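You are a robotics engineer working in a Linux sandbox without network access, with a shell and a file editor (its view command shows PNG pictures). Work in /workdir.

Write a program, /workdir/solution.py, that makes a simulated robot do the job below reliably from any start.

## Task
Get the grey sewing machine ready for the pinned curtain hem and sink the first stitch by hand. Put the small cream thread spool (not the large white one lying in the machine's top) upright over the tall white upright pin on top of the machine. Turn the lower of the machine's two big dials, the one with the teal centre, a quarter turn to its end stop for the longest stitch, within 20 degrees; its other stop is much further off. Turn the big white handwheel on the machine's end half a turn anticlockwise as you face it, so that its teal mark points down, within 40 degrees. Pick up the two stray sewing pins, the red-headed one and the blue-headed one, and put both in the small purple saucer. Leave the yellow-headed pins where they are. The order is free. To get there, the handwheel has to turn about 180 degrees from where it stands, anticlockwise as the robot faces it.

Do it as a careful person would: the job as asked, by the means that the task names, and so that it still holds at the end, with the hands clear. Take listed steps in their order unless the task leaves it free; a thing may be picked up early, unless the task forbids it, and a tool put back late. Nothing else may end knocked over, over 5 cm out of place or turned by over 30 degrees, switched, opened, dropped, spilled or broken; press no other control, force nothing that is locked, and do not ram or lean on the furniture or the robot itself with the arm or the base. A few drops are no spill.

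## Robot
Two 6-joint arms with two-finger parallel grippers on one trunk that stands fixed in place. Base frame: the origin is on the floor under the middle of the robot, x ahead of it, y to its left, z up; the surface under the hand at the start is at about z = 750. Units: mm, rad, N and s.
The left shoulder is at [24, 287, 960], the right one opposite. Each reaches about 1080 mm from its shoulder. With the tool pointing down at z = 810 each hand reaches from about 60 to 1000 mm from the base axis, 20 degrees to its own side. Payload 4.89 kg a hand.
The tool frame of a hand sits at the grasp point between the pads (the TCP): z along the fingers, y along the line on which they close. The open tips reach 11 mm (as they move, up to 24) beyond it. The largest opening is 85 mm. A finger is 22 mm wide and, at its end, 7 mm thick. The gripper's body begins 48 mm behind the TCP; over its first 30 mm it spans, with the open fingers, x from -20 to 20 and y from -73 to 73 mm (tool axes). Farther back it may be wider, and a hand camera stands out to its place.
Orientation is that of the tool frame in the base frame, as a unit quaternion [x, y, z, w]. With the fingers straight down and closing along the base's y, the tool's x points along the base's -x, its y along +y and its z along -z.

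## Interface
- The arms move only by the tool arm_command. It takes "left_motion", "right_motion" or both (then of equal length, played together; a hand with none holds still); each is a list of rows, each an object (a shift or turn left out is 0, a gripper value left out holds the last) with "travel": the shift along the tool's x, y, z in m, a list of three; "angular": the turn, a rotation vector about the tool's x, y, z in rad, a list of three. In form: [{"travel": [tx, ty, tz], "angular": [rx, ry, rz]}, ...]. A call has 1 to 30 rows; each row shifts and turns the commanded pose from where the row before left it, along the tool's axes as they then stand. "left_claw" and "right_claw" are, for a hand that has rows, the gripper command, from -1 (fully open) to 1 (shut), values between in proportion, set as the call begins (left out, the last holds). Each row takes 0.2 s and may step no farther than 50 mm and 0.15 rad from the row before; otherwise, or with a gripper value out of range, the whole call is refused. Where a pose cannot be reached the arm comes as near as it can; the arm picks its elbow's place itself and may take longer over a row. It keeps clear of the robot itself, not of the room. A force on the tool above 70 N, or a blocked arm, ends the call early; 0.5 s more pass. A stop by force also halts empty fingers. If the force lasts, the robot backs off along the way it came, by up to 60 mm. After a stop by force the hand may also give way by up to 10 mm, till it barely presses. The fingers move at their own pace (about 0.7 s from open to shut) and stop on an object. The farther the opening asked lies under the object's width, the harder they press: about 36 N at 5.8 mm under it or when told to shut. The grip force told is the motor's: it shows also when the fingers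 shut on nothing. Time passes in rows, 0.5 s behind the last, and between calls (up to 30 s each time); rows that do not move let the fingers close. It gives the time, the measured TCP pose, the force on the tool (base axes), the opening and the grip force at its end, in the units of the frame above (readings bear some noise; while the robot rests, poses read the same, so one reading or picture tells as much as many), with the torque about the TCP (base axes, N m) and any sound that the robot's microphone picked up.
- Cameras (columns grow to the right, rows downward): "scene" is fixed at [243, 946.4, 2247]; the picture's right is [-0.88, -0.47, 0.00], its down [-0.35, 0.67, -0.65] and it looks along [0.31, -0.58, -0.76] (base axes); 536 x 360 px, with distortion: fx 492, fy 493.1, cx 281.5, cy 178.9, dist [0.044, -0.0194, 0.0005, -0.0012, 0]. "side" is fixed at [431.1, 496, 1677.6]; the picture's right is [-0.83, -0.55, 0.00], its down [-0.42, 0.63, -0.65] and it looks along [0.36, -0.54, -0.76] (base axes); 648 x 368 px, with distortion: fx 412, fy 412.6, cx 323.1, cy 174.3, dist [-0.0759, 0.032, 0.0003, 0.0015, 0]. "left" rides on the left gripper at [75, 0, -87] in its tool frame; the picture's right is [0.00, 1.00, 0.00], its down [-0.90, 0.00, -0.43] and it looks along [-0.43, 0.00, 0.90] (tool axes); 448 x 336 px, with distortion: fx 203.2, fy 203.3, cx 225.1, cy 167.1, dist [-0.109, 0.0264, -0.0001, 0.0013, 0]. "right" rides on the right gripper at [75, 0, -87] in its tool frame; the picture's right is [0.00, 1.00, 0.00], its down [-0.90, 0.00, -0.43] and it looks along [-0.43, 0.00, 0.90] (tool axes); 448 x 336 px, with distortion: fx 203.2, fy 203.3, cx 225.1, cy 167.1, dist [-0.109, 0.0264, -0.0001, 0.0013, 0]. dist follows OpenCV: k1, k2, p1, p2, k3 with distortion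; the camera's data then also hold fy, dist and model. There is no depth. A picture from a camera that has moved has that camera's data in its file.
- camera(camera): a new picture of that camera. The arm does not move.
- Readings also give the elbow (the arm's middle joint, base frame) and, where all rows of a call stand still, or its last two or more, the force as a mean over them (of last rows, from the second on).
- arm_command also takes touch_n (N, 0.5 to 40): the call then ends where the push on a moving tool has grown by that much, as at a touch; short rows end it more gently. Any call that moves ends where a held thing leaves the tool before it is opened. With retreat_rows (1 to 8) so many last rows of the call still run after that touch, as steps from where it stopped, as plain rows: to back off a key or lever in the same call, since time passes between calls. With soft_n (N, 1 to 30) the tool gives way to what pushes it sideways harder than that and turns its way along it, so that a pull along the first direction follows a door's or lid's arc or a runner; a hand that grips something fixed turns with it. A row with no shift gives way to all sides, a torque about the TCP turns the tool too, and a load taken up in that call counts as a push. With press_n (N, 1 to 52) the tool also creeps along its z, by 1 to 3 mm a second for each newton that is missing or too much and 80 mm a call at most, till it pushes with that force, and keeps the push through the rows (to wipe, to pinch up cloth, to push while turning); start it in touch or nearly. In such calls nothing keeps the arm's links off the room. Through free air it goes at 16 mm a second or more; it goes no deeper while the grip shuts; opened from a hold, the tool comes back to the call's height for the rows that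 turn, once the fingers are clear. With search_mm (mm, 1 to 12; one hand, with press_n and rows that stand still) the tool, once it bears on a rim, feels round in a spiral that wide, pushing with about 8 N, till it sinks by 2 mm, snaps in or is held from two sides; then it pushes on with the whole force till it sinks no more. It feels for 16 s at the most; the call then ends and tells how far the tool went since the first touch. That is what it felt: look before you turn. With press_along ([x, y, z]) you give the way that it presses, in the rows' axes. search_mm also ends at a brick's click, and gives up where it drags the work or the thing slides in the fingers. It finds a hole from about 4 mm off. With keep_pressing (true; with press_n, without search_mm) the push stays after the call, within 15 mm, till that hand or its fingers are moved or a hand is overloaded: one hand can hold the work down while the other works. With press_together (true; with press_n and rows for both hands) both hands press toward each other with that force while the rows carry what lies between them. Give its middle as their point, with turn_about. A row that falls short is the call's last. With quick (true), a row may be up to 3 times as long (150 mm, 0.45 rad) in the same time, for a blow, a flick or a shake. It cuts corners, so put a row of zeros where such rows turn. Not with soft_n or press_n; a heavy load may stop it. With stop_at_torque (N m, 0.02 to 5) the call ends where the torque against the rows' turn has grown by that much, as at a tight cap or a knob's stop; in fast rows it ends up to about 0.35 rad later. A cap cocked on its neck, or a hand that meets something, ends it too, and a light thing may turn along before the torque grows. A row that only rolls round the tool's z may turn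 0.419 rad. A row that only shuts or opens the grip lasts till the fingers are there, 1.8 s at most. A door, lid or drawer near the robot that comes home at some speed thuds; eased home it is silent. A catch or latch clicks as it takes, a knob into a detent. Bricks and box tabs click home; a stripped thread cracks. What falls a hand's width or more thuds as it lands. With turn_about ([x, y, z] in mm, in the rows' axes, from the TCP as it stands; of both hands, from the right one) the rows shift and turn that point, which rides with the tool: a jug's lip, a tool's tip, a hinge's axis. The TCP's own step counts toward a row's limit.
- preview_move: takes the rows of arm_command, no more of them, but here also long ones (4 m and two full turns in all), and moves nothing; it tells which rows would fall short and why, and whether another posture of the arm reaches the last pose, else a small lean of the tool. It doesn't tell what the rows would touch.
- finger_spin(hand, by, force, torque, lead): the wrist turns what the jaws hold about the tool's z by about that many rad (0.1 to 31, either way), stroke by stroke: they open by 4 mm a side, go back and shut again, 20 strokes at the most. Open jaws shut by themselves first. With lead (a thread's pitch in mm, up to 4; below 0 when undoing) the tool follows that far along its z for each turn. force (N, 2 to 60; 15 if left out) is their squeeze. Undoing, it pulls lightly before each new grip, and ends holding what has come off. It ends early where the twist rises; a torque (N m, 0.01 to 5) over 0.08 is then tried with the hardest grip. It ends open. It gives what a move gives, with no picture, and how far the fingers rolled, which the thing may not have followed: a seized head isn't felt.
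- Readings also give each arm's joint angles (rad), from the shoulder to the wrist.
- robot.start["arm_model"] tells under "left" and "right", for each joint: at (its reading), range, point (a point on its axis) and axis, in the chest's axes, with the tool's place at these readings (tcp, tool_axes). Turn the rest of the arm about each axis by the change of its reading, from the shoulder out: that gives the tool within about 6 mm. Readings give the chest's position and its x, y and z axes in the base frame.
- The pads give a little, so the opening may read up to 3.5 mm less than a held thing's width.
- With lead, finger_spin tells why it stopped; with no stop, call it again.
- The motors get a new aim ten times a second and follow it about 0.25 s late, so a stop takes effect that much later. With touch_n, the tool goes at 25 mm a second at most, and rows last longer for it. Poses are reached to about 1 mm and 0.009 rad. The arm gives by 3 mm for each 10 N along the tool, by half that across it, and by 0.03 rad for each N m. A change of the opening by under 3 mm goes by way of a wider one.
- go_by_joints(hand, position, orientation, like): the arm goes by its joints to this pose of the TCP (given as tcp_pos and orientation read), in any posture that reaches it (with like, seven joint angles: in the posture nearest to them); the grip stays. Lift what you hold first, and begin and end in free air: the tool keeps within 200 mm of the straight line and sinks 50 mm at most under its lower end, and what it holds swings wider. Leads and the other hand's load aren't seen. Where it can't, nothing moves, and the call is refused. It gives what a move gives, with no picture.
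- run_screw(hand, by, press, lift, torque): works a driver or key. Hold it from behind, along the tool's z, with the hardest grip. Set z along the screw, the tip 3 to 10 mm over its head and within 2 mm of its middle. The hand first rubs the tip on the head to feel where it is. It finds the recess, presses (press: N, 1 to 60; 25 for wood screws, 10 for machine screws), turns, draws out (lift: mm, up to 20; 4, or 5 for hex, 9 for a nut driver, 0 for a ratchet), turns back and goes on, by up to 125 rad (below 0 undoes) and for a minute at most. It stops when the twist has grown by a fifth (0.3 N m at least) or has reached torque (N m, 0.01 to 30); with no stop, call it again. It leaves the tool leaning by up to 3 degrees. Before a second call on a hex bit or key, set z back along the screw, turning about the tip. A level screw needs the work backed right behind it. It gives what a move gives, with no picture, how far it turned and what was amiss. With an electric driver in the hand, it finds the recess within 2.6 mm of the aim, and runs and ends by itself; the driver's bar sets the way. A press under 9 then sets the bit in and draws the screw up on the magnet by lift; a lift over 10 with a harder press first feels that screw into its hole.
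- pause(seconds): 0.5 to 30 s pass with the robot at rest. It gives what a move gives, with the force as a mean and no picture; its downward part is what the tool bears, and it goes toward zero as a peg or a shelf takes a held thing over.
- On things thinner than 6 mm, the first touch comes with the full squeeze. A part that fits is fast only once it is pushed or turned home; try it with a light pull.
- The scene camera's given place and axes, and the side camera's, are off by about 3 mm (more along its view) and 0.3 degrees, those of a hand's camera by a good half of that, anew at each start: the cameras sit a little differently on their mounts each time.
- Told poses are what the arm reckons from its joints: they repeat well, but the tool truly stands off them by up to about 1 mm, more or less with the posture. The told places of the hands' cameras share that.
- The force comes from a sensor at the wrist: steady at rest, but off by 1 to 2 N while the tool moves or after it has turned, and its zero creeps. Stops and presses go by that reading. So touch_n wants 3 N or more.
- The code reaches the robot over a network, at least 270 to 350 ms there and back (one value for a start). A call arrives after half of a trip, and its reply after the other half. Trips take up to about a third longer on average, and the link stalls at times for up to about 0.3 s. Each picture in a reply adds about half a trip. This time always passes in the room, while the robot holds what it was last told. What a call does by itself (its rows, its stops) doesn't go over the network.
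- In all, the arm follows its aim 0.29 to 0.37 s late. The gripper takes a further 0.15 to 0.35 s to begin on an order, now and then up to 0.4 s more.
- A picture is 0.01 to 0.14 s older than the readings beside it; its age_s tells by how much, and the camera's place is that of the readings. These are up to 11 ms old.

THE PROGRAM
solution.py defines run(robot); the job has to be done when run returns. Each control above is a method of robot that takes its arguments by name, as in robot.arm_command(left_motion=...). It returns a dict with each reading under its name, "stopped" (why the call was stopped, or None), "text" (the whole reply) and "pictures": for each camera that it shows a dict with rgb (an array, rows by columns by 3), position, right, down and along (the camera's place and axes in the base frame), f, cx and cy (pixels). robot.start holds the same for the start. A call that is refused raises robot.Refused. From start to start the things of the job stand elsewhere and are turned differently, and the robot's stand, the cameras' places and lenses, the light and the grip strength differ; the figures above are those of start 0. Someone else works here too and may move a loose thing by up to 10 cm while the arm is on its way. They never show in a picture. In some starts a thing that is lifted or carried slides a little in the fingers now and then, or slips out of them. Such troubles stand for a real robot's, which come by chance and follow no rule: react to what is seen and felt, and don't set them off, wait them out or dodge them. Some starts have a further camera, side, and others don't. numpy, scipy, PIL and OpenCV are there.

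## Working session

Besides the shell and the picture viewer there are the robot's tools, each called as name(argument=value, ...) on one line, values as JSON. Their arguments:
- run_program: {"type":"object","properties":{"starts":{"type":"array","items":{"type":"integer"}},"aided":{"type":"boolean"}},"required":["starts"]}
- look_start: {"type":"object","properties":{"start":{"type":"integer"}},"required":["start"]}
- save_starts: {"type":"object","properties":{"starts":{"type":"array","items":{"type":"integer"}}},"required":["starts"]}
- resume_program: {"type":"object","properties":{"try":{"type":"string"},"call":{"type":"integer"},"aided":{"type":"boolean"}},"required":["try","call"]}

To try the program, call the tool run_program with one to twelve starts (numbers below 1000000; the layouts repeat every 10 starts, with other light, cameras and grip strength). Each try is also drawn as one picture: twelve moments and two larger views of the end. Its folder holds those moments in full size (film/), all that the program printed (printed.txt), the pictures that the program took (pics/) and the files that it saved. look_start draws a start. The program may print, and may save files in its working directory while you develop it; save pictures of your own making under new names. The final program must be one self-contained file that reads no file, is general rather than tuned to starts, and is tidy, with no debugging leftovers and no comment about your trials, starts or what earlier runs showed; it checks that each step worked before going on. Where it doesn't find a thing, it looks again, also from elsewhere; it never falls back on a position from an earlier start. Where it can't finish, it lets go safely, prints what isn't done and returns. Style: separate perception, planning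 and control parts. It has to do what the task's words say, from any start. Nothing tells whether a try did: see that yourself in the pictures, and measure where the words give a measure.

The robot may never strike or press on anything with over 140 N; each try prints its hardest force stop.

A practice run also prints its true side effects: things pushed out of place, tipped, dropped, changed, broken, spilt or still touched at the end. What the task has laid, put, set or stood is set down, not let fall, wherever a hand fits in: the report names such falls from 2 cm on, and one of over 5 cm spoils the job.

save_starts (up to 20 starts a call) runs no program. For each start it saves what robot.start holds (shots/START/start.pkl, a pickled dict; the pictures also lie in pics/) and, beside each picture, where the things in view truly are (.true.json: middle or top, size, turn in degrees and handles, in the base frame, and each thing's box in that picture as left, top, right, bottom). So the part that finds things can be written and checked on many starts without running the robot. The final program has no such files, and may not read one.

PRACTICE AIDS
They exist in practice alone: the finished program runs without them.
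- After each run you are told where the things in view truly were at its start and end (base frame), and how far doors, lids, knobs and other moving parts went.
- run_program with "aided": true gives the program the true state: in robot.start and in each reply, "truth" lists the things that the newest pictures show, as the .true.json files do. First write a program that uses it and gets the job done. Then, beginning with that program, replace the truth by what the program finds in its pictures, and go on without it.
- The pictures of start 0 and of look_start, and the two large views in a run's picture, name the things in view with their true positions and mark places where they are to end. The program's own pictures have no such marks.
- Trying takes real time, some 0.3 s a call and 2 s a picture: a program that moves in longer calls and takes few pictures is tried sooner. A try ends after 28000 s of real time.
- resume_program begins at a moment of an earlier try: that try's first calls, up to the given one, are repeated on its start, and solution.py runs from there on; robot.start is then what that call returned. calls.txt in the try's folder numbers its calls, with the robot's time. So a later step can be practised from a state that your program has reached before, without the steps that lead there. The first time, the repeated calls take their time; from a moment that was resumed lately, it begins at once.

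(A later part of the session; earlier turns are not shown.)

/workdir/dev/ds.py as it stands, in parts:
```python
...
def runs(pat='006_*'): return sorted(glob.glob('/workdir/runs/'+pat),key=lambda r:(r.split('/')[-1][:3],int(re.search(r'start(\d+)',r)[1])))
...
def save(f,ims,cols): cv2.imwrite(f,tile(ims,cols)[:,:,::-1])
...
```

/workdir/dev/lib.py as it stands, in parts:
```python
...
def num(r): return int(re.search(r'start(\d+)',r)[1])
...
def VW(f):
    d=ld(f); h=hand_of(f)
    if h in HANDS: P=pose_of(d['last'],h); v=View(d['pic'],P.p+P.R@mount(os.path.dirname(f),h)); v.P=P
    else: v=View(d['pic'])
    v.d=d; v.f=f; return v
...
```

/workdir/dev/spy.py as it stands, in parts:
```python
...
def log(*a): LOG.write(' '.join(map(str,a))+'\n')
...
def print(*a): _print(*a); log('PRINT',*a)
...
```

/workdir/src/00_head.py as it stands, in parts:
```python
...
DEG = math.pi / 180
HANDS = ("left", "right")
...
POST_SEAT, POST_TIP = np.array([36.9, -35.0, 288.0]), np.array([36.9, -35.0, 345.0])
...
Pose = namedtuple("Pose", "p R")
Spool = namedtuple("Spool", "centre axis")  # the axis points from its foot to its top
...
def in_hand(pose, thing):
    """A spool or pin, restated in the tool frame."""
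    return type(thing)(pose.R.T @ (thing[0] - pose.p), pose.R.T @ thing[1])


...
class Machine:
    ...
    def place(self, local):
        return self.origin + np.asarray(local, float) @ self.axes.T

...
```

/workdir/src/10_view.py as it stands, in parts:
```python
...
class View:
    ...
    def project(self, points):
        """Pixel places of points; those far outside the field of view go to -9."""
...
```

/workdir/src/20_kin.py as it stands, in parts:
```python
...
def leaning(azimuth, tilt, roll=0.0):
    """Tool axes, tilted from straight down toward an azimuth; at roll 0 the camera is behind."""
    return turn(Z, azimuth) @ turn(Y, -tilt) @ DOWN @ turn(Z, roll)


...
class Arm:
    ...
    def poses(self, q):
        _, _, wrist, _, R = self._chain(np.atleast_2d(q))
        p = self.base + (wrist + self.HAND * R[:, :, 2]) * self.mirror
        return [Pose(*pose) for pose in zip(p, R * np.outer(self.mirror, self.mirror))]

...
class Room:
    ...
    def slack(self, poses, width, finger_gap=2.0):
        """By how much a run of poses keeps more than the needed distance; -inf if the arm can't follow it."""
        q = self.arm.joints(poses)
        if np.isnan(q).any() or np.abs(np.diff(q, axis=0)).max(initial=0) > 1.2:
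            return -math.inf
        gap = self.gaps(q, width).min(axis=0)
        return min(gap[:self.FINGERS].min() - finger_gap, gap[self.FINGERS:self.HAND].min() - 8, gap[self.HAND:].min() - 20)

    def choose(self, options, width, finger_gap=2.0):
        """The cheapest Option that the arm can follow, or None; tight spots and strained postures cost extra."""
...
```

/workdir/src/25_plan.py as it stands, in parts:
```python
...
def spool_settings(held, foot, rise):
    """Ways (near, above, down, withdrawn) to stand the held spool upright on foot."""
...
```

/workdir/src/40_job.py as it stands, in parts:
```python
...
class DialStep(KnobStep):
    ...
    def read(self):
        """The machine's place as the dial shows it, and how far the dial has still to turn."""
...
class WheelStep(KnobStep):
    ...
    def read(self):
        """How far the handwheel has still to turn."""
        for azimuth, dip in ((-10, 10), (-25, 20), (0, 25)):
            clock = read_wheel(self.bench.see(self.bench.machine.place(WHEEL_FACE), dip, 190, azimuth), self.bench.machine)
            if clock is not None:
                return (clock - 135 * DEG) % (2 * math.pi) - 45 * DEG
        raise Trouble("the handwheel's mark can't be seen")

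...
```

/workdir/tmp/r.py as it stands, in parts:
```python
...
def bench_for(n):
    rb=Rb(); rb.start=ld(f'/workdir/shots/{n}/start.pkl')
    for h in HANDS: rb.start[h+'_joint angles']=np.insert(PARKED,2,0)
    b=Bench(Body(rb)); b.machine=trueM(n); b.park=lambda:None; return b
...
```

```bash
cd /workdir; ls runs/010_start109 | head -20; grep -n "" runs/010_start109/log.txt | sed -n 1,90p | cut -c1-200
```

```text
calls.txt
film
film.png
log.txt
pics
printed.txt
solution.py
v003_left.pkl
v005_left.pkl
v007_left.pkl
v011_right.pkl
v013_right.pkl
v019_right.pkl
v021_right.pkl
v023_right.pkl
v025_right.pkl
v027_right.pkl
v029_right.pkl
v031_right.pkl
v033_right.pkl
1:     find_mount  [73.94, -0.16, -87.85]
2:     find_mount  [75.33, -0.64, -84.78]
3:     find_machine  M(788.7 -288.9 750.0 -0.179)
4:1 3.0 locate_machine.use.park R 6 {'claw': -1.0} [311.0, -297.5, 1312.6] F [0.4, 0.2, 0.0] T [-0.05, 0.11, 0.01] w 85.0 0.1  
5:2 7.6 locate_machine.see.go L 17 {'claw': -1.0} [703.2, -134.5, 1060.2] F [0.9, 0.4, -1.6] T [-0.2, -0.08, -0.05] w 85.0 0.1  
6:# locate_machine.see 3 
7:     find_mount  [75.34, -0.7, -84.77]
8:     find_machine  M(794.4 -291.2 750.3 -0.184)
9:4 11.6 scan.see.go L 9 {'claw': -1.0} [817.9, -21.5, 880.5] F [0.2, -1.0, -0.2] T [0.11, 0.0, 0.03] w 85.0 0.0  
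10:# scan.see 5 
11:     find_mount  [75.18, -0.72, -84.81]
12:     spool  None
13:     saucer  [[920.62, 132.74, 750.0]]
14:     red pin  [[829.19, 109.12, 752.0], [0.31, -0.95, -0.0]]
15:     blue pin  None
16:6 14.8 scan.see.go L 6 {'claw': -1.0} [845.1, 168.4, 882.5] F [0.2, -0.5, 0.4] T [0.05, 0.03, 0.02] w 85.0 0.1  
17:# scan.see 7 
18:     spool  [[716.1, 179.32, 778.0], [0.0, 0.0, 1.0]]
19:     saucer  [[921.41, 133.28, 750.0]]
20:     red pin  [[829.58, 108.62, 752.0], [0.36, -0.93, -0.0]]
21:     blue pin  [[759.45, 156.21, 752.0], [0.86, -0.52, -0.0]]
22:8 21.6 use.park L 26 {'claw': -1.0} [310.3, 299.6, 1311.2] F [0.2, 0.5, 0.3] T [-0.06, 0.03, 0.01] w 85.0 0.0  
23:9 28.8 seek.inspect.see.go R 30 {'claw': -1.0} [714.1, 155.4, 889.6] F [-1.1, -0.7, 0.8] T [0.09, -0.22, 0.06] w 85.0 0.0  
24:10 30.1 seek.inspect.see.go R 1 {'claw': -1.0} [708.9, 172.8, 862.4] F [-0.9, -0.2, 0.2] T [0.03, -0.23, 0.03] w 85.0 0.0  
25:# seek.inspect.see 11 
26:     find_mount  [73.88, -0.36, -87.78]
27:     spool  [[717.66, 179.0, 778.0], [0.0, 0.0, 1.0]]
28:12 33.3 take.go R 8 {'claw': -0.41} [685.6, 156.5, 849.7] F [-0.8, 1.0, 1.0] T [-0.11, -0.03, -0.04] w 60.5 0.0  
29:# take 13 
30:     spool  [[717.29, 179.16, 778.0], [0.0, 0.0, 1.0]]
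31:14 37.7 take.feel R 14 {'touch_n': 6} [713.7, 175.9, 790.1] F [-0.1, -0.5, 0.4] T [0.05, 0.0, 0.02] w 59.8 0.1  
32:15 39.5 take.grip R 1 {'claw': 1.0} [713.8, 175.7, 790.2] F [-0.2, -0.5, 0.4] T [0.04, -0.04, 0.03] w 28.3 27.1  
33:16 41.3 take.line R 4  [703.1, 170.0, 835.9] F [-0.3, 0.0, -0.3] T [0.03, -0.06, -0.02] w 28.3 26.3  
34:17 45.3 thread_on.hover.go R 19  [841.1, -176.2, 1066.2] F [2.0, 0.2, -0.3] T [-0.04, 0.32, -0.1] w 0.0 20.7 STOP 16 (right hand): the held thing left the tool ['heard: thud']
35:PRINT Working on the spool on its pin: it slipped from the fingers
36:18 48.6 seek.scan.see.go R 11 {'claw': -1.0} [797.0, -151.8, 873.1] F [0.7, -0.6, -0.1] T [0.04, 0.18, -0.04] w 85.0 0.0  
37:# seek.scan.see 19 
38:     find_mount  [73.82, -0.14, -87.82]
39:     spool  None
40:     saucer  None
41:     red pin  None
42:     blue pin  None
43:20 53.2 seek.scan.see.go R 13 {'claw': -1.0} [892.1, -108.9, 916.2] F [0.4, -1.6, 0.4] T [0.21, 0.02, -0.02] w 85.0 0.1  
44:# seek.scan.see 21 
45:     spool  None
46:     saucer  [[921.35, 131.13, 750.0]]
47:     red pin  [[829.57, 108.5, 752.0], [0.26, -0.97, -0.0]]
48:     blue pin  None
49:22 55.8 seek.scan.see.go R 4 {'claw': -1.0} [818.3, -47.5, 879.5] F [0.4, -1.3, -0.2] T [0.17, 0.0, 0.0] w 85.0 0.1  
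50:# seek.scan.see 23 
51:     spool  None
52:     saucer  None
53:     red pin  [[829.6, 107.97, 752.0], [0.64, 0.77, -0.0]]
54:     blue pin  None
55:24 58.8 seek.scan.see.go R 6 {'claw': -1.0} [662.6, -108.0, 881.8] F [0.3, -1.7, -0.1] T [0.19, -0.01, -0.05] w 85.0 0.1  
56:# seek.scan.see 25 
57:     spool  None
58:     saucer  None
59:     red pin  None
60:     blue pin  None
61:26 61.6 seek.scan.see.go R 5 {'claw': -1.0} [639.6, -245.7, 881.0] F [-0.7, -1.3, -0.6] T [0.11, -0.18, 0.01] w 85.0 0.0  
62:# seek.scan.see 27 
63:     spool  None
64:     saucer  None
65:     red pin  None
66:     blue pin  None
67:28 65.6 seek.scan.see.go R 11 {'claw': -1.0} [725.6, 64.2, 881.8] F [-0.3, -1.4, -0.4] T [0.15, -0.13, -0.02] w 85.0 0.1  
68:# seek.scan.see 29 
69:     spool  [[644.5, 2.94, 764.5], [-0.9, 0.43, 0.0]]
70:     saucer  None
71:     red pin  [[830.22, 108.52, 752.0], [0.37, -0.93, -0.0]]
72:     blue pin  [[760.09, 156.51, 752.0], [0.85, -0.53, -0.0]]
73:30 68.8 seek.inspect.see.go R 7 {'claw': -1.0} [637.0, -2.0, 847.1] F [0.1, -0.6, -0.1] T [0.07, -0.03, 0.01] w 85.0 0.0  
74:# seek.inspect.see 31 
75:     spool  [[644.03, 2.55, 764.5], [-0.91, 0.42, 0.0]]
76:32 74.7 take.go R 21 {'claw': -0.41} [584.5, 30.5, 820.8] F [-0.1, -2.0, 1.1] T [0.26, -0.09, 0.38] w 60.5 0.0  
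77:# take 33 
78:     spool  [[644.45, 3.77, 764.5], [-0.91, 0.42, 0.0]]
79:34 79.2 take.feel R 14 {'touch_n': 6} [634.6, 8.9, 777.4] F [-0.8, 0.3, 0.0] T [-0.04, -0.07, 0.0] w 60.5 0.1  
80:35 81.0 take.grip R 1 {'claw': 1.0} [634.6, 8.9, 777.5] F [-0.6, 0.8, 0.5] T [-0.06, -0.01, -0.05] w 28.7 26.6  
81:36 82.8 take.line R 4  [616.7, 16.7, 818.1] F [-0.2, 0.4, -0.1] T [-0.06, 0.01, -0.06] w 28.7 26.3  
82:37 90.4 thread_on.hover.go R 30  [780.6, -49.6, 1097.8] F [0.7, 1.4, -0.1] T [-0.21, 0.3, -0.26] w 0.0 20.9 STOP 29 (right hand): the held thing left the tool ['heard: thud, thud']
83:PRINT Working on the spool on its pin: it slipped from the fingers
84:38 93.0 seek.scan.see.go R 8 {'claw': -1.0} [775.5, -51.4, 882.0] F [0.2, 1.4, -0.8] T [-0.29, 0.17, -0.1] w 84.7 0.1  
85:# seek.scan.see 39 
86:     spool  None
87:     saucer  None
88:     red pin  None
89:     blue pin  None
90:40 95.3 seek.scan.see.go R 2 {'claw': -1.0} [818.3, -47.6, 879.9] F [-0.2, 0.9, -0.7] T [-0.21, 0.12, -0.18] w 84.7 0.0  
```

```bash
cd /workdir; grep -v -E "^\s+(saucer|red pin|blue pin|find_mount)|^#" runs/010_start111/log.txt | grep -v "spool  None" | sed -e 's/ T \[[^]]*\]//' | awk '/read.see/{exit} {print}' | cut -c1-190 | grep -v "seek.scan.see.go"
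```

```text
     find_machine  M(688.8 -342.8 750.0 -0.177)
1 2.7 locate_machine.use.park R 4 {'claw': -1.0} [311.1, -298.0, 1312.7] F [0.3, -0.1, -0.4] w 85.1 0.1  
2 6.2 locate_machine.see.go L 12 {'claw': -1.0} [601.8, -188.4, 1058.9] F [2.2, 1.1, 1.9] w 85.1 0.1  
     find_machine  M(691.9 -342.2 749.9 -0.184)
4 10.3 scan.see.go L 10 {'claw': -1.0} [735.3, -83.7, 882.7] F [2.5, 2.2, 1.0] w 85.1 0.1  
     spool  [[680.63, 13.04, 778.0], [0.0, 0.0, 1.0]]
6 13.4 scan.see.go L 7 {'claw': -1.0} [743.1, 117.1, 882.7] F [1.8, 1.5, 0.5] w 85.1 0.2  
     spool  [[680.53, 13.44, 778.0], [0.0, 0.0, 1.0]]
8 19.6 use.park L 23 {'claw': -1.0} [311.2, 296.1, 1312.5] F [0.4, 0.0, 0.0] w 85.1 0.1  
9 25.4 seek.inspect.see.go R 24 {'claw': -1.0} [674.1, 7.4, 861.9] F [0.7, -0.3, 0.7] w 85.1 0.0  
     spool  [[681.82, 14.15, 778.0], [0.0, 0.0, 1.0]]
11 28.5 take.go R 7 {'claw': -0.41} [645.4, -3.0, 851.0] F [-0.1, -1.3, -2.1] w 60.5 0.0  
     spool  [[681.99, 14.27, 778.0], [0.0, 0.0, 1.0]]
13 33.0 take.feel R 15 {'touch_n': 6} [678.2, 11.8, 789.0] F [-0.6, -0.7, 0.2] w 60.5 0.0  
14 35.6 take.grip R 1 {'claw': 1.0} [678.3, 11.8, 789.2] F [-0.6, 0.0, 0.4] w 28.8 43.0  
15 37.4 take.line R 4  [666.2, 7.3, 837.0] F [-0.1, -0.3, -0.7] w 28.8 42.6  
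16 42.5 thread_on.hover.go R 20  [720.9, -344.5, 1172.2] F [-1.1, -0.4, -1.6] w 0.0 34.5 STOP 20 (right hand): the held thing left the tool ['heard: thud']
PRINT Working on the spool on its pin: it slipped from the fingers
     spool  [[692.73, -34.51, 764.5], [-0.34, 0.94, 0.0]]
23 59.2 seek.inspect.see.go R 7 {'claw': -1.0} [686.1, -39.7, 847.9] F [1.0, 0.4, 2.4] w 84.8 0.1  
     spool  [[693.38, -34.55, 764.5], [-0.33, 0.94, 0.0]]
25 64.3 take.go R 13 {'claw': -0.41} [673.1, 22.5, 828.5] F [2.0, 0.9, 8.0] w 59.9 0.1  
     spool  [[693.06, -33.88, 764.5], [-0.33, 0.94, 0.0]]
27 68.9 take.feel R 15 {'touch_n': 6} [689.7, -24.6, 779.2] F [0.0, 0.3, 0.0] w 59.9 0.1  
28 71.1 take.grip R 1 {'claw': 1.0} [689.7, -24.6, 779.2] F [0.0, 0.3, 0.0] w 28.4 42.9  
29 73.8 take.line R 4  [684.6, -7.0, 819.8] F [0.3, 0.1, 0.0] w 28.4 43.0  
PRINT Working on the spool on its pin: there is no place to stand the spool
PRINT Working on the spool on its pin: the spool is nowhere to be seen
PRINT Working on the spool on its pin: it slipped from the fingers
     spool  [[810.42, -51.07, 764.5], [0.88, 0.48, 0.0]]
61 143.0 seek.inspect.see.go R 5 {'claw': -1.0} [802.1, -53.7, 848.1] F [-1.7, 0.2, -5.0] w 84.8 0.1  
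     spool  [[818.59, -46.87, 764.5], [0.9, 0.43, 0.0]]
63 149.8 take.plan_grip.choose.use.park R 26 {'claw': -1.0} [310.8, -298.3, 1312.6] F [-1.3, 0.1, -6.3] w 84.8 0.1  
64 156.4 take.go L 27 {'claw': -0.41} [759.1, -75.0, 820.7] F [4.9, 7.7, 2.4] w 60.5 0.1  
PRINT Working on the spool on its pin: the spool has moved
66 164.4 use.park L 27 {'claw': -1.0} [312.1, 299.3, 1311.3] F [-0.2, 0.0, -0.2] w 85.1 0.1  
     spool  [[736.04, 4.12, 764.5], [-0.15, 0.99, 0.0]]
69 174.0 seek.inspect.see.go R 6 {'claw': -1.0} [728.4, -1.0, 849.1] F [-1.3, -0.6, -5.0] w 84.8 0.0  
     spool  [[736.49, 4.74, 764.5], [-0.16, 0.99, 0.0]]
71 179.2 take.go R 18 {'claw': -0.41} [728.7, 52.6, 836.5] F [-3.1, -2.0, -9.6] w 59.9 0.1  
     spool  [[735.83, 4.06, 764.5], [-0.15, 0.99, 0.0]]
73 183.7 take.feel R 14 {'touch_n': 6} [735.4, 12.5, 779.6] F [0.0, 0.0, 0.6] w 59.9 0.0  
74 185.5 take.grip R 1 {'claw': 1.0} [735.2, 12.8, 779.4] F [-0.5, -0.1, 0.4] w 28.4 42.7  
75 187.2 take.line R 4  [731.4, 27.5, 825.2] F [-0.6, 0.0, -0.1] w 28.4 42.9  
76 197.2 put_down.go R 30  [572.2, 69.1, 932.3] F [2.0, -0.7, 6.4] w 28.4 43.0  
77 199.9 put_down.go R 8  [713.2, -63.0, 820.2] F [3.2, 0.8, 9.5] w 28.4 43.0  
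78 201.2 put_down.line R 2  [727.6, -77.5, 806.8] F [2.6, 1.0, 9.9] w 28.4 42.7  
79 203.9 put_down.feel R 9 {'touch_n': 4} [728.2, -76.8, 787.8] F [0.3, -0.4, 0.8] w 28.4 42.6 STOP 9 (right hand): the force on the tool changed by as much as was asked 
80 205.4 put_down.let_go.grip R 1 {'claw': -0.41} [728.2, -76.7, 787.8] F [0.0, -0.4, 0.3] w 60.5 0.0  
81 207.2 put_down.let_go.line R 4  [687.7, -42.3, 824.4] F [0.7, -0.4, -0.4] w 60.5 0.1  
PRINT Working on the spool on its pin: the spool had to be stood where the other grip is possible
82 212.0 seek.inspect.see.go R 19 {'claw': -1.0} [714.5, -98.8, 896.8] F [-0.2, 0.6, -5.7] w 85.1 0.1  
     spool  [[738.58, -85.38, 778.0], [0.0, 0.0, 1.0]]
84 215.0 take.go R 7 {'claw': -0.41} [700.3, -95.1, 850.8] F [-1.5, -1.0, -8.4] w 60.5 0.1  
     spool  [[739.47, -85.28, 778.0], [0.0, 0.0, 1.0]]
86 219.6 take.feel R 15 {'touch_n': 6} [734.4, -86.3, 789.0] F [-0.2, 0.3, -0.3] w 60.5 0.1  
87 222.0 take.grip R 1 {'claw': 1.0} [734.5, -86.4, 789.3] F [-0.2, 0.3, -0.2] w 28.8 42.9  
88 223.8 take.line R 4  [723.7, -89.7, 836.4] F [-0.3, -0.1, -0.8] w 28.8 42.7  
89 227.8 thread_on.hover.go R 19  [748.0, -242.7, 1180.7] F [-0.8, -0.3, -1.7] w 0.0 30.1 STOP 16 (right hand): the held thing left the tool ['heard: thud']
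PRINT Working on the spool on its pin: it slipped from the fingers
     spool  [[873.41, -195.62, 764.5], [-0.99, 0.11, 0.0]]
94 238.7 seek.inspect.see.go R 2 {'claw': -1.0} [868.6, -196.5, 887.4] F [1.1, 1.8, 3.3] w 85.1 0.0  
     spool  [[873.53, -195.44, 764.5], [0.99, -0.11, 0.0]]
96 246.2 take.plan_grip.choose.use.park R 29 {'claw': -1.0} [310.4, -299.7, 1311.1] F [0.8, 1.2, 2.0] w 85.1 0.1  
97 254.0 take.go L 30 {'claw': -0.41} [812.8, -190.2, 827.6] F [4.5, 7.6, 3.0] w 60.5 0.0  
     spool  [[871.58, -194.86, 764.5], [0.99, -0.1, 0.0]]
99 258.4 take.feel L 14 {'touch_n': 6} [860.4, -194.2, 778.3] F [-0.3, -0.2, 0.7] w 60.5 0.0  
100 260.1 take.grip L 1 {'claw': 1.0} [860.4, -194.2, 778.3] F [-0.3, -0.2, 0.3] w 28.8 43.5  
101 261.9 take.line L 4  [843.6, -191.6, 821.5] F [-0.2, -0.1, 0.0] w 28.8 42.6  
102 267.7 put_down.go L 23  [712.9, -69.9, 827.0] F [-3.5, -7.1, -1.2] w 28.8 42.9  
103 269.0 put_down.line L 2  [727.7, -79.7, 808.6] F [-3.9, -6.6, -1.2] w 28.8 42.9  
104 271.8 put_down.feel L 9 {'touch_n': 4} [727.7, -80.5, 789.8] F [0.3, 0.0, 0.8] w 28.8 42.8 STOP 9 (left hand): the force on the tool changed by as much as was asked 
105 273.6 put_down.let_go.grip L 1 {'claw': -0.41} [727.6, -80.5, 789.8] F [0.0, 0.2, -0.4] w 60.5 0.0  
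106 275.6 put_down.let_go.line L 4  [687.7, -56.0, 835.0] F [0.2, 0.0, -0.2] w 60.5 0.1  
PRINT Working on the spool on its pin: the spool had to be stood where the other grip is possible
```

```bash
cd /workdir; grep -H "held thing left" runs/0*/log.txt | sed -e 's/ T \[[^]]*\]//; s/ F \[[^]]*\]//; s/runs.//; s/.log.txt//' | cut -c1-170; cat dev/ds.py dev/lib.py dev/ed.py; cat tmp/r.py
```

```text
005_start2:60 96.3 left 5 {} [668.7, 264.0, 784.8] w 0.0 31.6 stopped in row 3 (left hand): the held thing left the tool; the commanded pose is now the measured one ['sto
005_start2:132 199.4 left 5 {} [829.6, 226.6, 782.0] w 0.0 31.2 stopped in row 3 (left hand): the held thing left the tool; the commanded pose is now the measured one ['s
006_start2:64 135.8 left 9 {} [691.2, 144.5, 819.7] w 0.0 28.4 1 (left hand): the held thing left the tool 
006_start2:LOST stopped in row 1 (left hand): the held thing left the tool; the commanded pose is now the measured one
006_start9:64 134.8 left 6 {} [899.0, 137.8, 830.2] w 0.0 15.0 6 (left hand): the held thing left the tool 
006_start9:LOST stopped in row 6 (left hand): the held thing left the tool; the commanded pose is now the measured one
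008_start0:69 181.4 lay_in_saucer.feel L 8 {'touch_n': 3} [715.0, 53.3, 826.9] w 0.0 28.7 STOP 1 (left hand): the held thing left the tool 
010_start100:83 192.7 lay_in_saucer.go L 21  [729.7, 70.2, 813.3] w 0.0 25.3 STOP 19 (left hand): the held thing left the tool 
010_start109:17 45.3 thread_on.hover.go R 19  [841.1, -176.2, 1066.2] w 0.0 20.7 STOP 16 (right hand): the held thing left the tool ['heard: thud']
010_start109:37 90.4 thread_on.hover.go R 30  [780.6, -49.6, 1097.8] w 0.0 20.9 STOP 29 (right hand): the held thing left the tool ['heard: thud, thud']
010_start111:16 42.5 thread_on.hover.go R 20  [720.9, -344.5, 1172.2] w 0.0 34.5 STOP 20 (right hand): the held thing left the tool ['heard: thud']
010_start111:89 227.8 thread_on.hover.go R 19  [748.0, -242.7, 1180.7] w 0.0 30.1 STOP 16 (right hand): the held thing left the tool ['heard: thud']
010_start111:158 400.0 lay_in_saucer.go L 20  [651.7, 104.3, 813.3] w 0.0 34.9 STOP 13 (left hand): the held thing left the tool 
import glob,re,pickle,os,sys,numpy as np,cv2
def tagged(run,tag):
    out=[]
    for l in open(run+'/log.txt'):
        m=re.match(r'# (\S+) (\d+)',l)
        if m and re.fullmatch(tag,m[1]):
            out+=glob.glob(f'{run}/v{int(m[2]):03d}_*.pkl')
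    return out
def runs(pat='006_*'): return sorted(glob.glob('/workdir/runs/'+pat),key=lambda r:(r.split('/')[-1][:3],int(re.search(r'start(\d+)',r)[1])))
def ld(f): return pickle.load(open(f,'rb'))
def tile(ims,cols):
    H=max(i.shape[0] for i in ims); W=max(i.shape[1] for i in ims)
    c=np.zeros(((len(ims)+cols-1)//cols*H,cols*W,3),np.uint8)
    for k,i in enumerate(ims):
        if i.ndim==2: i=np.dstack([i]*3)
        c[k//cols*H:k//cols*H+i.shape[0],k%cols*W:k%cols*W+i.shape[1]]=i
    return c
def save(f,ims,cols): cv2.imwrite(f,tile(ims,cols)[:,:,::-1])
if __name__=='__main__':
    pat,tag,k,sc,cols=sys.argv[1:6]
    ims=[]
    for r in runs(pat):
        for f in eval(f'tagged(r,tag)[{k}]'):
            im=cv2.resize(ld(f)['pic']['rgb'],None,fx=float(sc),fy=float(sc),interpolation=cv2.INTER_AREA if float(sc)<1 else cv2.INTER_CUBIC)
            cv2.putText(im,r.split('/')[-1]+' '+f.split('/')[-1][:4],(2,12),0,.4,(255,255,0),1); ims.append(im)
    save('/workdir/tmp/z.png',ims,int(cols))
import sys,glob,types
sys.path.insert(0,'/workdir/dev')
from ds import *
for _f in sorted(glob.glob('/workdir/src/*.py')): exec(compile(open(_f).read(),_f,'exec'))
def pose_of(r,h): return Pose(np.array(r[h+'_tcp_pos'],float),Rotation.from_quat(r[h+'_orientation']).as_matrix())
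def hand_of(f): return f[:-4].split('_')[-1]
def truth(d,name): return [t for t in d['truth'] or [] if t['name']==name]
OFF={0:(0,0),1:(-100,-100),2:(-50,-50),3:(0,0),4:(0,0),5:(0,0),6:(0,0),7:(50,0),8:(-50,-50),9:(0,-50)}
def num(r): return int(re.search(r'start(\d+)',r)[1])
def trueM(n): return Machine(792+OFF[n%10][0],-241+OFF[n%10][1],-.18)
def draw(view,pts,sc=4,pad=15,gamma=.8,col=(255,0,0),box=None):
    rgb=view.rgb; uv=view.project(np.concatenate([np.reshape(p,(-1,3)) for p in pts]))
    lo=np.maximum(uv.min(0)-pad,0).astype(int); hi=(uv.max(0)+pad).astype(int)
    if box is not None: lo,hi=np.array(box[:2]),np.array(box[2:])
    im=cv2.resize((255*(rgb[lo[1]:hi[1],lo[0]:hi[0]]/255)**gamma).astype(np.uint8),None,fx=sc,fy=sc,interpolation=cv2.INTER_CUBIC)
    for u in uv: cv2.circle(im,tuple(np.round((u-lo+.5)*sc-.5).astype(int).tolist()),1,col,-1)
    return im
_mounts={}
def mount(run,h):
    k=(run,h)
    if k not in _mounts:
        ms=[]
        for f in sorted(glob.glob(f'{run}/v*_{h}.pkl')):
            d=ld(f)
            if d['last'] and d['last'][h+'_width']>84:
                m=find_mount(d['pic'],pose_of(d['last'],h))
                if m is not None: ms.append(m)
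            if len(ms)>=2: break
        _mounts[k]=np.mean(ms,0) if ms else CAMERA_AT
    return _mounts[k]
def VW(f):
    d=ld(f); h=hand_of(f)
    if h in HANDS: P=pose_of(d['last'],h); v=View(d['pic'],P.p+P.R@mount(os.path.dirname(f),h)); v.P=P
    else: v=View(d['pic'])
    v.d=d; v.f=f; return v
class _H:
    def hit(self, pixels, height):
        """Where the lines of sight of pixels meet the level plane at height."""
        flat = cv2.undistortPointsIter(np.asarray(pixels, float).reshape(-1, 1, 2), self.lens, self.bend, None, None,
                                       (cv2.TERM_CRITERIA_COUNT, 20, 0))[:, 0]
        rays = np.column_stack([flat, np.ones(len(flat))]) @ self.axes
        return self.eye + rays * ((height - self.eye[2]) / np.minimum(rays[:, 2:], -1e-3))

View.hit=_H.hit
import os; os.chdir('/workdir')
def sub(f,a,b,n=None):
    f='src/'+[x for x in os.listdir('src') if x.startswith(str(f))][0]
    s=open(f).read(); assert a in s,(f,a); assert n or s.count(a)==1,(f,a,s.count(a)); open(f,'w').write(s.replace(a,b))
import sys,time; sys.path[:0]=['/workdir/dev','/workdir/tmp']
from lib import *
class Rb: pass
def bench_for(n):
    rb=Rb(); rb.start=ld(f'/workdir/shots/{n}/start.pkl')
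    for h in HANDS: rb.start[h+'_joint angles']=np.insert(PARKED,2,0)
    b=Bench(Body(rb)); b.machine=trueM(n); b.park=lambda:None; return b
if __name__=='__main__':
  b=bench_for(0); S=SpoolStep(b)
  for x,y in[(914,-56),(797,-36),(784,270),(900,100),(700,-100),(830,-110),(950,250),(650,100)]:
    o=''
    for az in range(0,180,15):
        b.body.hand='right'; sp=Spool(np.array([x,y,764.5]),heading(az*DEG))
        try:
            P,d=S.plan_grip(sp); h=S.holding(sp,P[1]); ok=d or any(b.room(b.body.hand).choose(spool_settings(h,s,20),60) for s in free_spots(b.machine,[]))
            o+=' %s%+03d%s'%(b.body.hand[0],round(-math.asin(h.axis[0])/DEG),'D' if d else 't' if ok else '!')
        except OutOfReach: o+=' -----'
    print(x,y,o)
```

View /workdir/runs/010_start109/film.png

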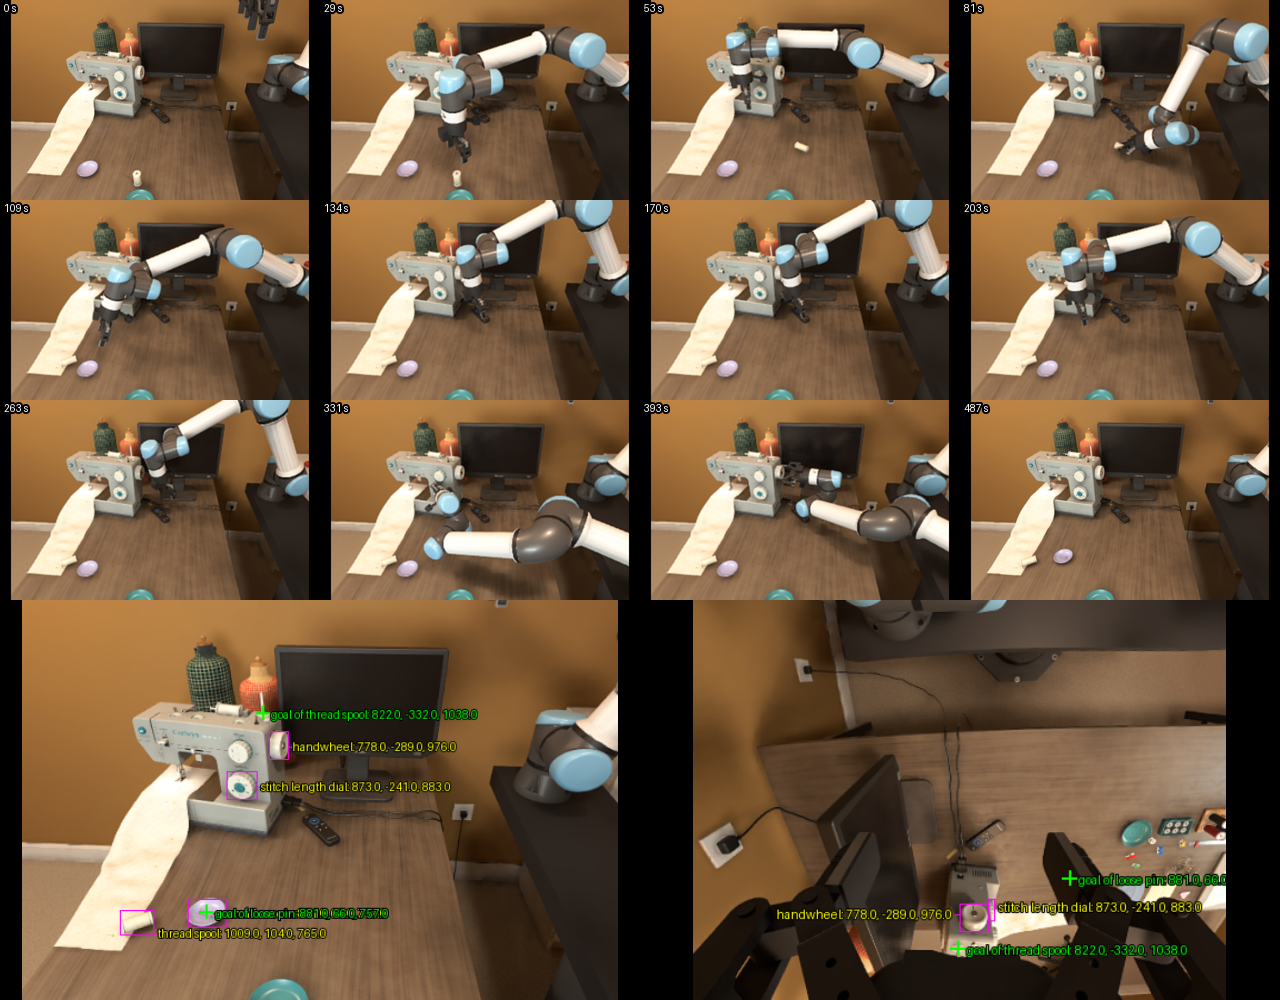

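```bash
cd /workdir; cat src/12_find.py | head -45; cat > tmp/s1.py <<'E'
import sys; sys.path.insert(0,'/workdir/dev')
from lib import *
ims=[]
r='/workdir/runs/010_start109'
for f in sorted(glob.glob(r+'/v*.pkl')):
    n=int(f.split('/')[-1][1:4])
    if n<39 or n>58 and n<150: continue
    v=VW(f); c=np.array([1009,104,765.]); uv=v.project(c)
    if 25<uv[0]<423 and 25<uv[1]<311:
        x,y=uv.astype(int); im=v.d['pic']['rgb'][max(0,y-40):y+40,max(0,x-40):x+40]
        im=cv2.resize(im,None,fx=3,fy=3,interpolation=cv2.INTER_CUBIC); cv2.putText(im,str(n),(2,12),0,.5,(255,0,0),1); ims.append(im)
print(len(ims)); save('tmp/z.png',ims[:15],5)
E
python3 tmp/s1.py
```

```text
def tealer(step):
    return np.maximum(-step[..., 0], 0)


def level_sheet(centre, half, step, height):
    """A square of points on a level plane: looked up in a picture, they give a view from straight above."""
    x, y = np.meshgrid(*[np.arange(-half, half + step / 2, step)] * 2)
    return np.stack([centre[0] + x, centre[1] + y, np.full(x.shape, float(height))], axis=-1)


def smooth(image, sigma):
    known = np.isfinite(image)
    total, weight = (cv2.GaussianBlur(part.astype(np.float32), (0, 0), sigma) for part in (np.where(known, image, 0), known))
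    return np.where(known, total / np.maximum(weight, 1e-6), np.nan)


def around(image, radius, count=12):
    """For each pixel, the values on a ring about it, stacked along a new first axis."""
    height, width = image.shape
    edge = math.ceil(radius)
    padded = np.pad(image, edge, constant_values=np.nan)
    shifts = [np.round(edge + radius * heading(2 * math.pi * k / count)[:2]).astype(int) for k in range(count)]
    return np.array([padded[row:row + height, column:column + width] for row, column in shifts])


def peaks(sheet, response, least, count):
    """The highest local maxima of response, as (place on the sheet, value)."""
    response = np.nan_to_num(response, nan=-9).astype(np.float32)
    top = (response > least) & (response == cv2.dilate(response, np.ones((9, 9))))
    return sorted(zip(sheet[top], response[top]), key=lambda peak: -peak[1])[:count]


def knob_edges(view, face, outward, radius, depth, collar):
    """The far rim of a knob's white face, and the near rim of its teal collar or, without one, of its own back."""
    return [(view, arc(view.eye, face, outward, radius, 14, 95, 265), brighter),
            (view, arc(view.eye, face - depth * outward, outward, collar or radius, 10, -60, 60), tealer if collar else brighter)]


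def wheel_edges(view, machine):
    return knob_edges(view, machine.place(WHEEL_FACE + 1.4 * X), -machine.u, WHEEL_RADIUS, 23.5, None)


def dial_edges(view, machine):
    hub = arc(view.eye, machine.place(DIAL_FACE + 1.2 * Y), machine.v, DIAL_HUB_RADIUS, 14)
    return knob_edges(view, machine.place(DIAL_FACE), machine.v, DIAL_RADIUS - 0.9, 23.4, 36.8) + [(view, hub, tealer)]
21
```

View /workdir/tmp/z.png

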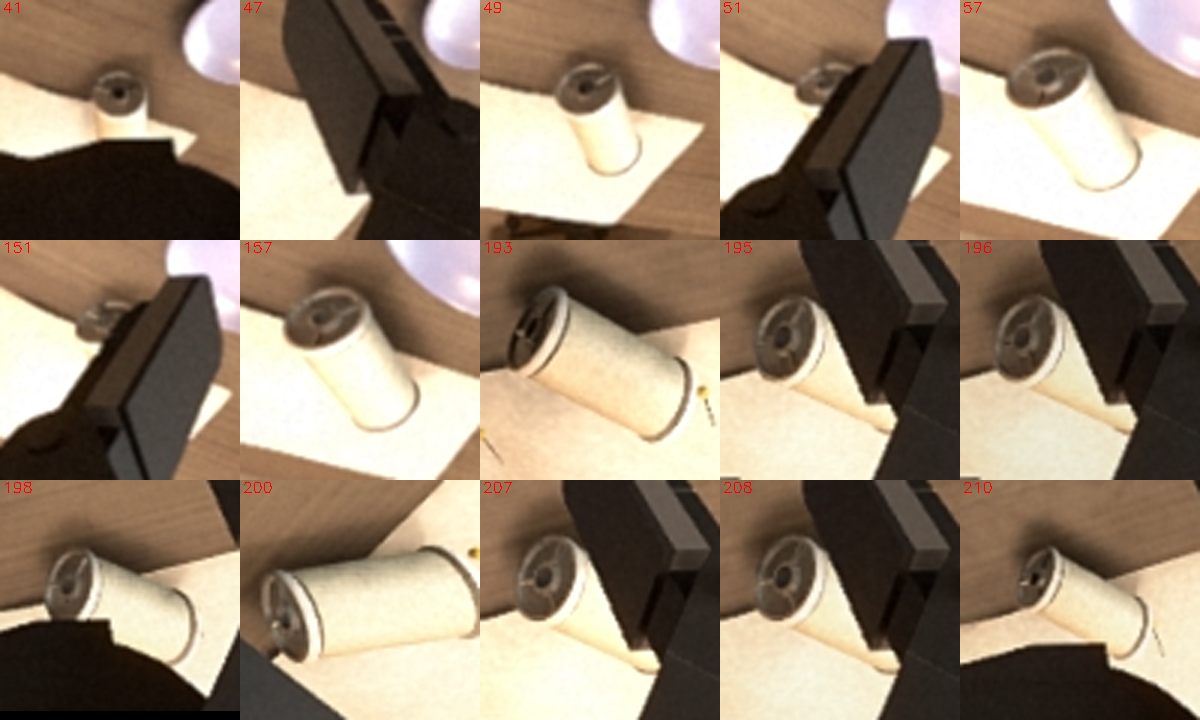

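```bash
cd /workdir; ls runs/010_start109/pics | head -5; ls runs/010_start1*/pics/000_side.png | wc -l; python3 - <<'E'
import cv2,numpy as np
a=[cv2.resize(cv2.imread(f),(804,540),interpolation=cv2.INTER_CUBIC) for f in ('runs/010_start109/pics/000_scene.png','runs/010_start111/pics/000_scene.png','start0/pics/000_scene.png','start0/pics/000_side.png')]
cv2.imwrite('tmp/z.png',np.vstack([np.hstack(a[:2]),np.hstack(a[2:])]))
E
```

```text
000_left.json
000_left.png
000_right.json
000_right.png
000_scene.json
12
```

View /workdir/tmp/z.png

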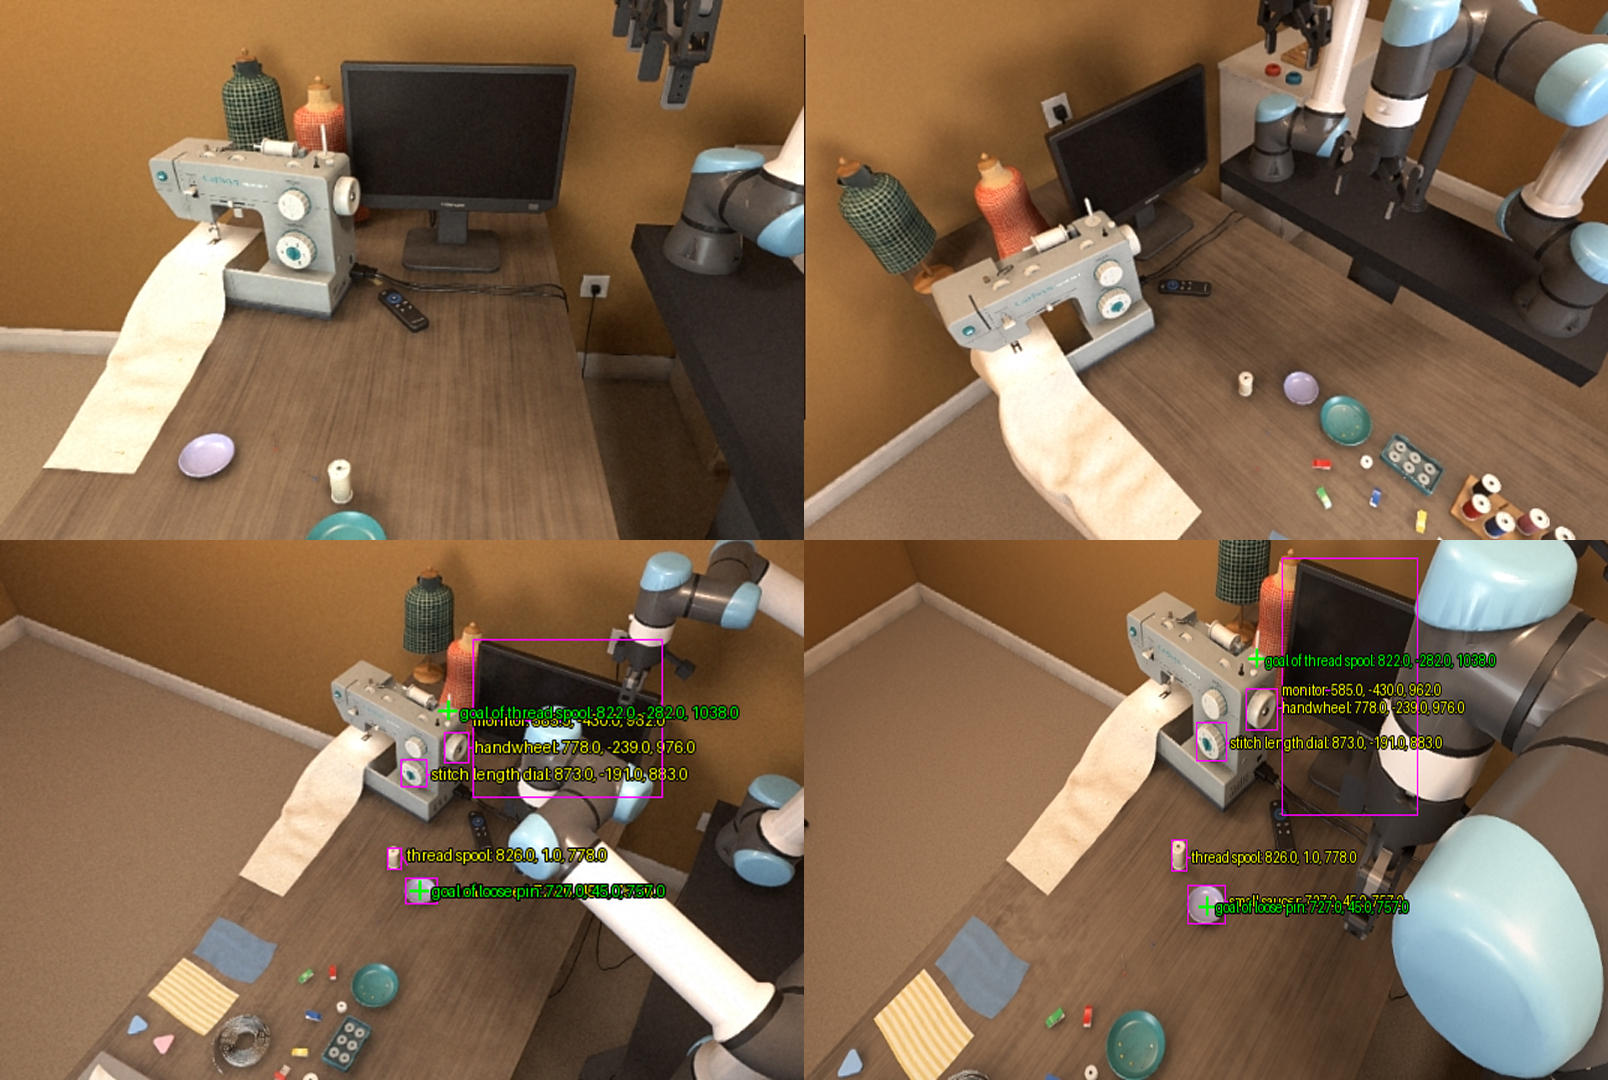

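```bash
cd /workdir; cat > tmp/r2.py <<'E'
from r import *
for n in (0,1,2,7,9):
  b=bench_for(n); seat=b.machine.place(POST_SEAT)
  for h in HANDS:
    b.body.hand=h; o=[]
    for t in range(-120,121,5):
        R=leaning(0,t*DEG); held=in_hand(Pose(4*Z-9*R[:,2],R),Spool(np.zeros(3),Z))
        room=b.room(h,'post'); c=room.choose(spool_settings(held,seat,72),50)
        if c: o.append('%d(%d,%d)'%(t,room.slack(c.poses,50),round(math.atan2(c.poses[0].R[1,2],c.poses[0].R[0,2])/DEG)))
    print(n,h,' '.join(o))
E
cd tmp; python3 r2.py; cd ..; for r in runs/008_* runs/009_*; do echo $r $(grep DROP $r/log.txt) $(awk '/DROP/{f=1} f' $r/log.txt | grep -o "('spool', [^)]*)" | head -1); done
```

```text
0 left -70(4,-70) -65(5,-70) -60(5,-65) -55(5,-60) 55(3,-50) 60(4,-60) 65(5,-65) 70(4,-65) 75(1,-40)
0 right -75(1,-40) -70(2,-40) -65(1,-40) -60(2,-45) -55(5,-60) -50(6,-70) -45(6,-70) -40(7,-70) -35(7,-70) -30(6,-70) -25(6,-70) -20(5,-70) -15(5,-70) -10(5,-70) -5(5,-70) 5(5,-70) 10(5,-70) 15(5,-70) 20(5,-70) 25(6,-70) 30(6,-70) 35(7,-70) 40(7,-65) 45(6,-65) 50(6,-65) 55(4,-55) 60(2,-45) 65(1,-40) 70(1,-35) 75(1,-35)
1 left -70(3,-80) -65(4,-75) -60(5,-70) -55(6,-65) 55(4,-55) 60(5,-65) 65(5,-65) 70(4,-65) 75(1,-45)
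1 right -75(1,-45) -70(2,-45) -65(3,-45) -60(3,-50) -55(6,-65) -50(6,-70) -45(6,-70) -40(7,-70) -35(7,-70) -30(6,-130) -25(5,-130) -20(5,-130) -15(5,-130) -10(5,-130) -5(5,-130) 0(4,-130) 5(5,-70) 10(5,-70) 15(5,-70) 20(5,-70) 25(6,-70) 30(6,-70) 35(7,-70) 40(7,-65) 45(6,-65) 50(6,-65) 55(6,-65) 60(3,-50) 65(3,-45) 70(2,-40) 75(1,-35)
2 left -70(3,-75) -65(5,-70) -60(5,-70) -55(5,-60) 55(4,-55) 60(5,-65) 65(5,-65) 70(4,-65) 75(1,-40)
2 right -75(1,-40) -70(2,-40) -65(3,-45) -60(3,-50) -55(5,-60) -50(6,-70) -45(6,-70) -40(7,-70) -35(7,-70) -30(6,-70) -25(5,110) -20(4,110) -15(4,110) -10(5,-130) -5(5,-130) 0(4,-130) 5(5,-70) 10(5,-70) 15(5,-70) 20(5,-70) 25(6,-70) 30(6,-70) 35(7,-70) 40(7,-65) 45(6,-65) 50(6,-65) 55(5,-60) 60(3,-50) 65(3,-45) 70(2,-40) 75(1,-35)
7 left 75(1,-40)
7 right -75(1,-40) -70(2,-40) -65(3,-45) -60(3,-50) -55(5,-60) -50(6,-70) -45(6,-70) -40(7,-70) -35(6,-65) -30(5,-65) -25(5,50) -20(5,55) -15(4,55) -10(0,30) 10(0,10) 15(1,35) 20(2,35) 25(2,25) 30(5,-65) 35(6,-65) 40(7,-65) 45(6,-65) 50(6,-65) 55(5,-60) 60(3,-50) 65(1,-40) 70(2,-40) 75(1,-35)
9 left 70(2,-45) 75(1,-45)
9 right -75(1,-40) -70(2,-40) -65(3,-45) -60(3,-50) -55(6,-65) -50(6,-70) -45(6,-70) -40(7,-70) -35(7,-70) -30(6,-70) -25(6,-70) -20(5,-70) -15(5,-70) -10(5,-70) -5(5,-70) 0(4,-130) 5(5,-70) 10(5,-70) 15(5,-70) 20(5,-70) 25(6,-70) 30(6,-70) 35(7,-70) 40(7,-65) 45(6,-65) 50(6,-65) 55(5,-60) 60(3,-50) 65(3,-45) 70(2,-40) 75(1,-35)
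runs/008_start0
runs/008_start4
runs/009_start10 DROP [829.4 -20.9 888.4] ('spool', [797.0, -36.0, 765.0], 92.0, 90)
runs/009_start11 DROP [679.6 -4.1 858.2] ('spool', [664.0, -7.0, 765.0], 67.0, 90)
runs/009_start12 DROP [861.6 -23.6 949.5] ('spool', [810.0, -37.0, 765.0], -94.0, 90)
runs/009_start13 DROP [ 853.1 -70.4 1043.9] ('spool', [1084.0, 39.0, 766.0], -63.0, 91)
runs/009_start15 DROP [ 855.2 -30.5 1126.8] ('spool', [914.0, -56.0, 765.0], 124.0, 90)
runs/009_start16 DROP [8.4060e+02 1.0000e-01 1.0403e+03] ('spool', [784.0, 270.0, 765.0], 23.0, 90)
runs/009_start17 DROP [ 890.1 -19.7 1016. ] ('spool', [846.0, 1.0, 765.0], 16.0, 90)
runs/009_start18 DROP [ 827.5 -125.4 1070.4] ('spool', [1079.0, -77.0, 765.0], -70.0, 90)
```

```bash
cd /workdir; cat > tmp/s2.py <<'E'
import sys; sys.path.insert(0,'/workdir/dev')
from lib import *
ims=[]; st=[]
for r in runs('009*')+runs('010*'):
    L=open(r+'/log.txt').read().split('\n')
    for a,b in zip(L,L[1:]):
        m=re.match(r'# take (\d+)',a)
        if m and b.strip().startswith('spool  ['):
            c,ax=map(np.array,eval(b.strip()[6:])); v=VW(glob.glob(f'{r}/v{int(m[1]):03d}_*')[0])
            x,y=v.project(c).astype(int); im=v.d['pic']['rgb'][max(0,y-45):y+45,max(0,x-30):x+30]
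            im=cv2.resize(im,None,fx=3,fy=3,interpolation=cv2.INTER_CUBIC); cv2.putText(im,f'{num(r)} {m[1]}',(2,12),0,.5,(255,0,0),1); (ims if abs(ax[2])<.5 else st).append(im)
print(len(ims)); save('tmp/z.png',(ims+st)[:21],7)
E
python3 tmp/s2.py
```

```text
5
```

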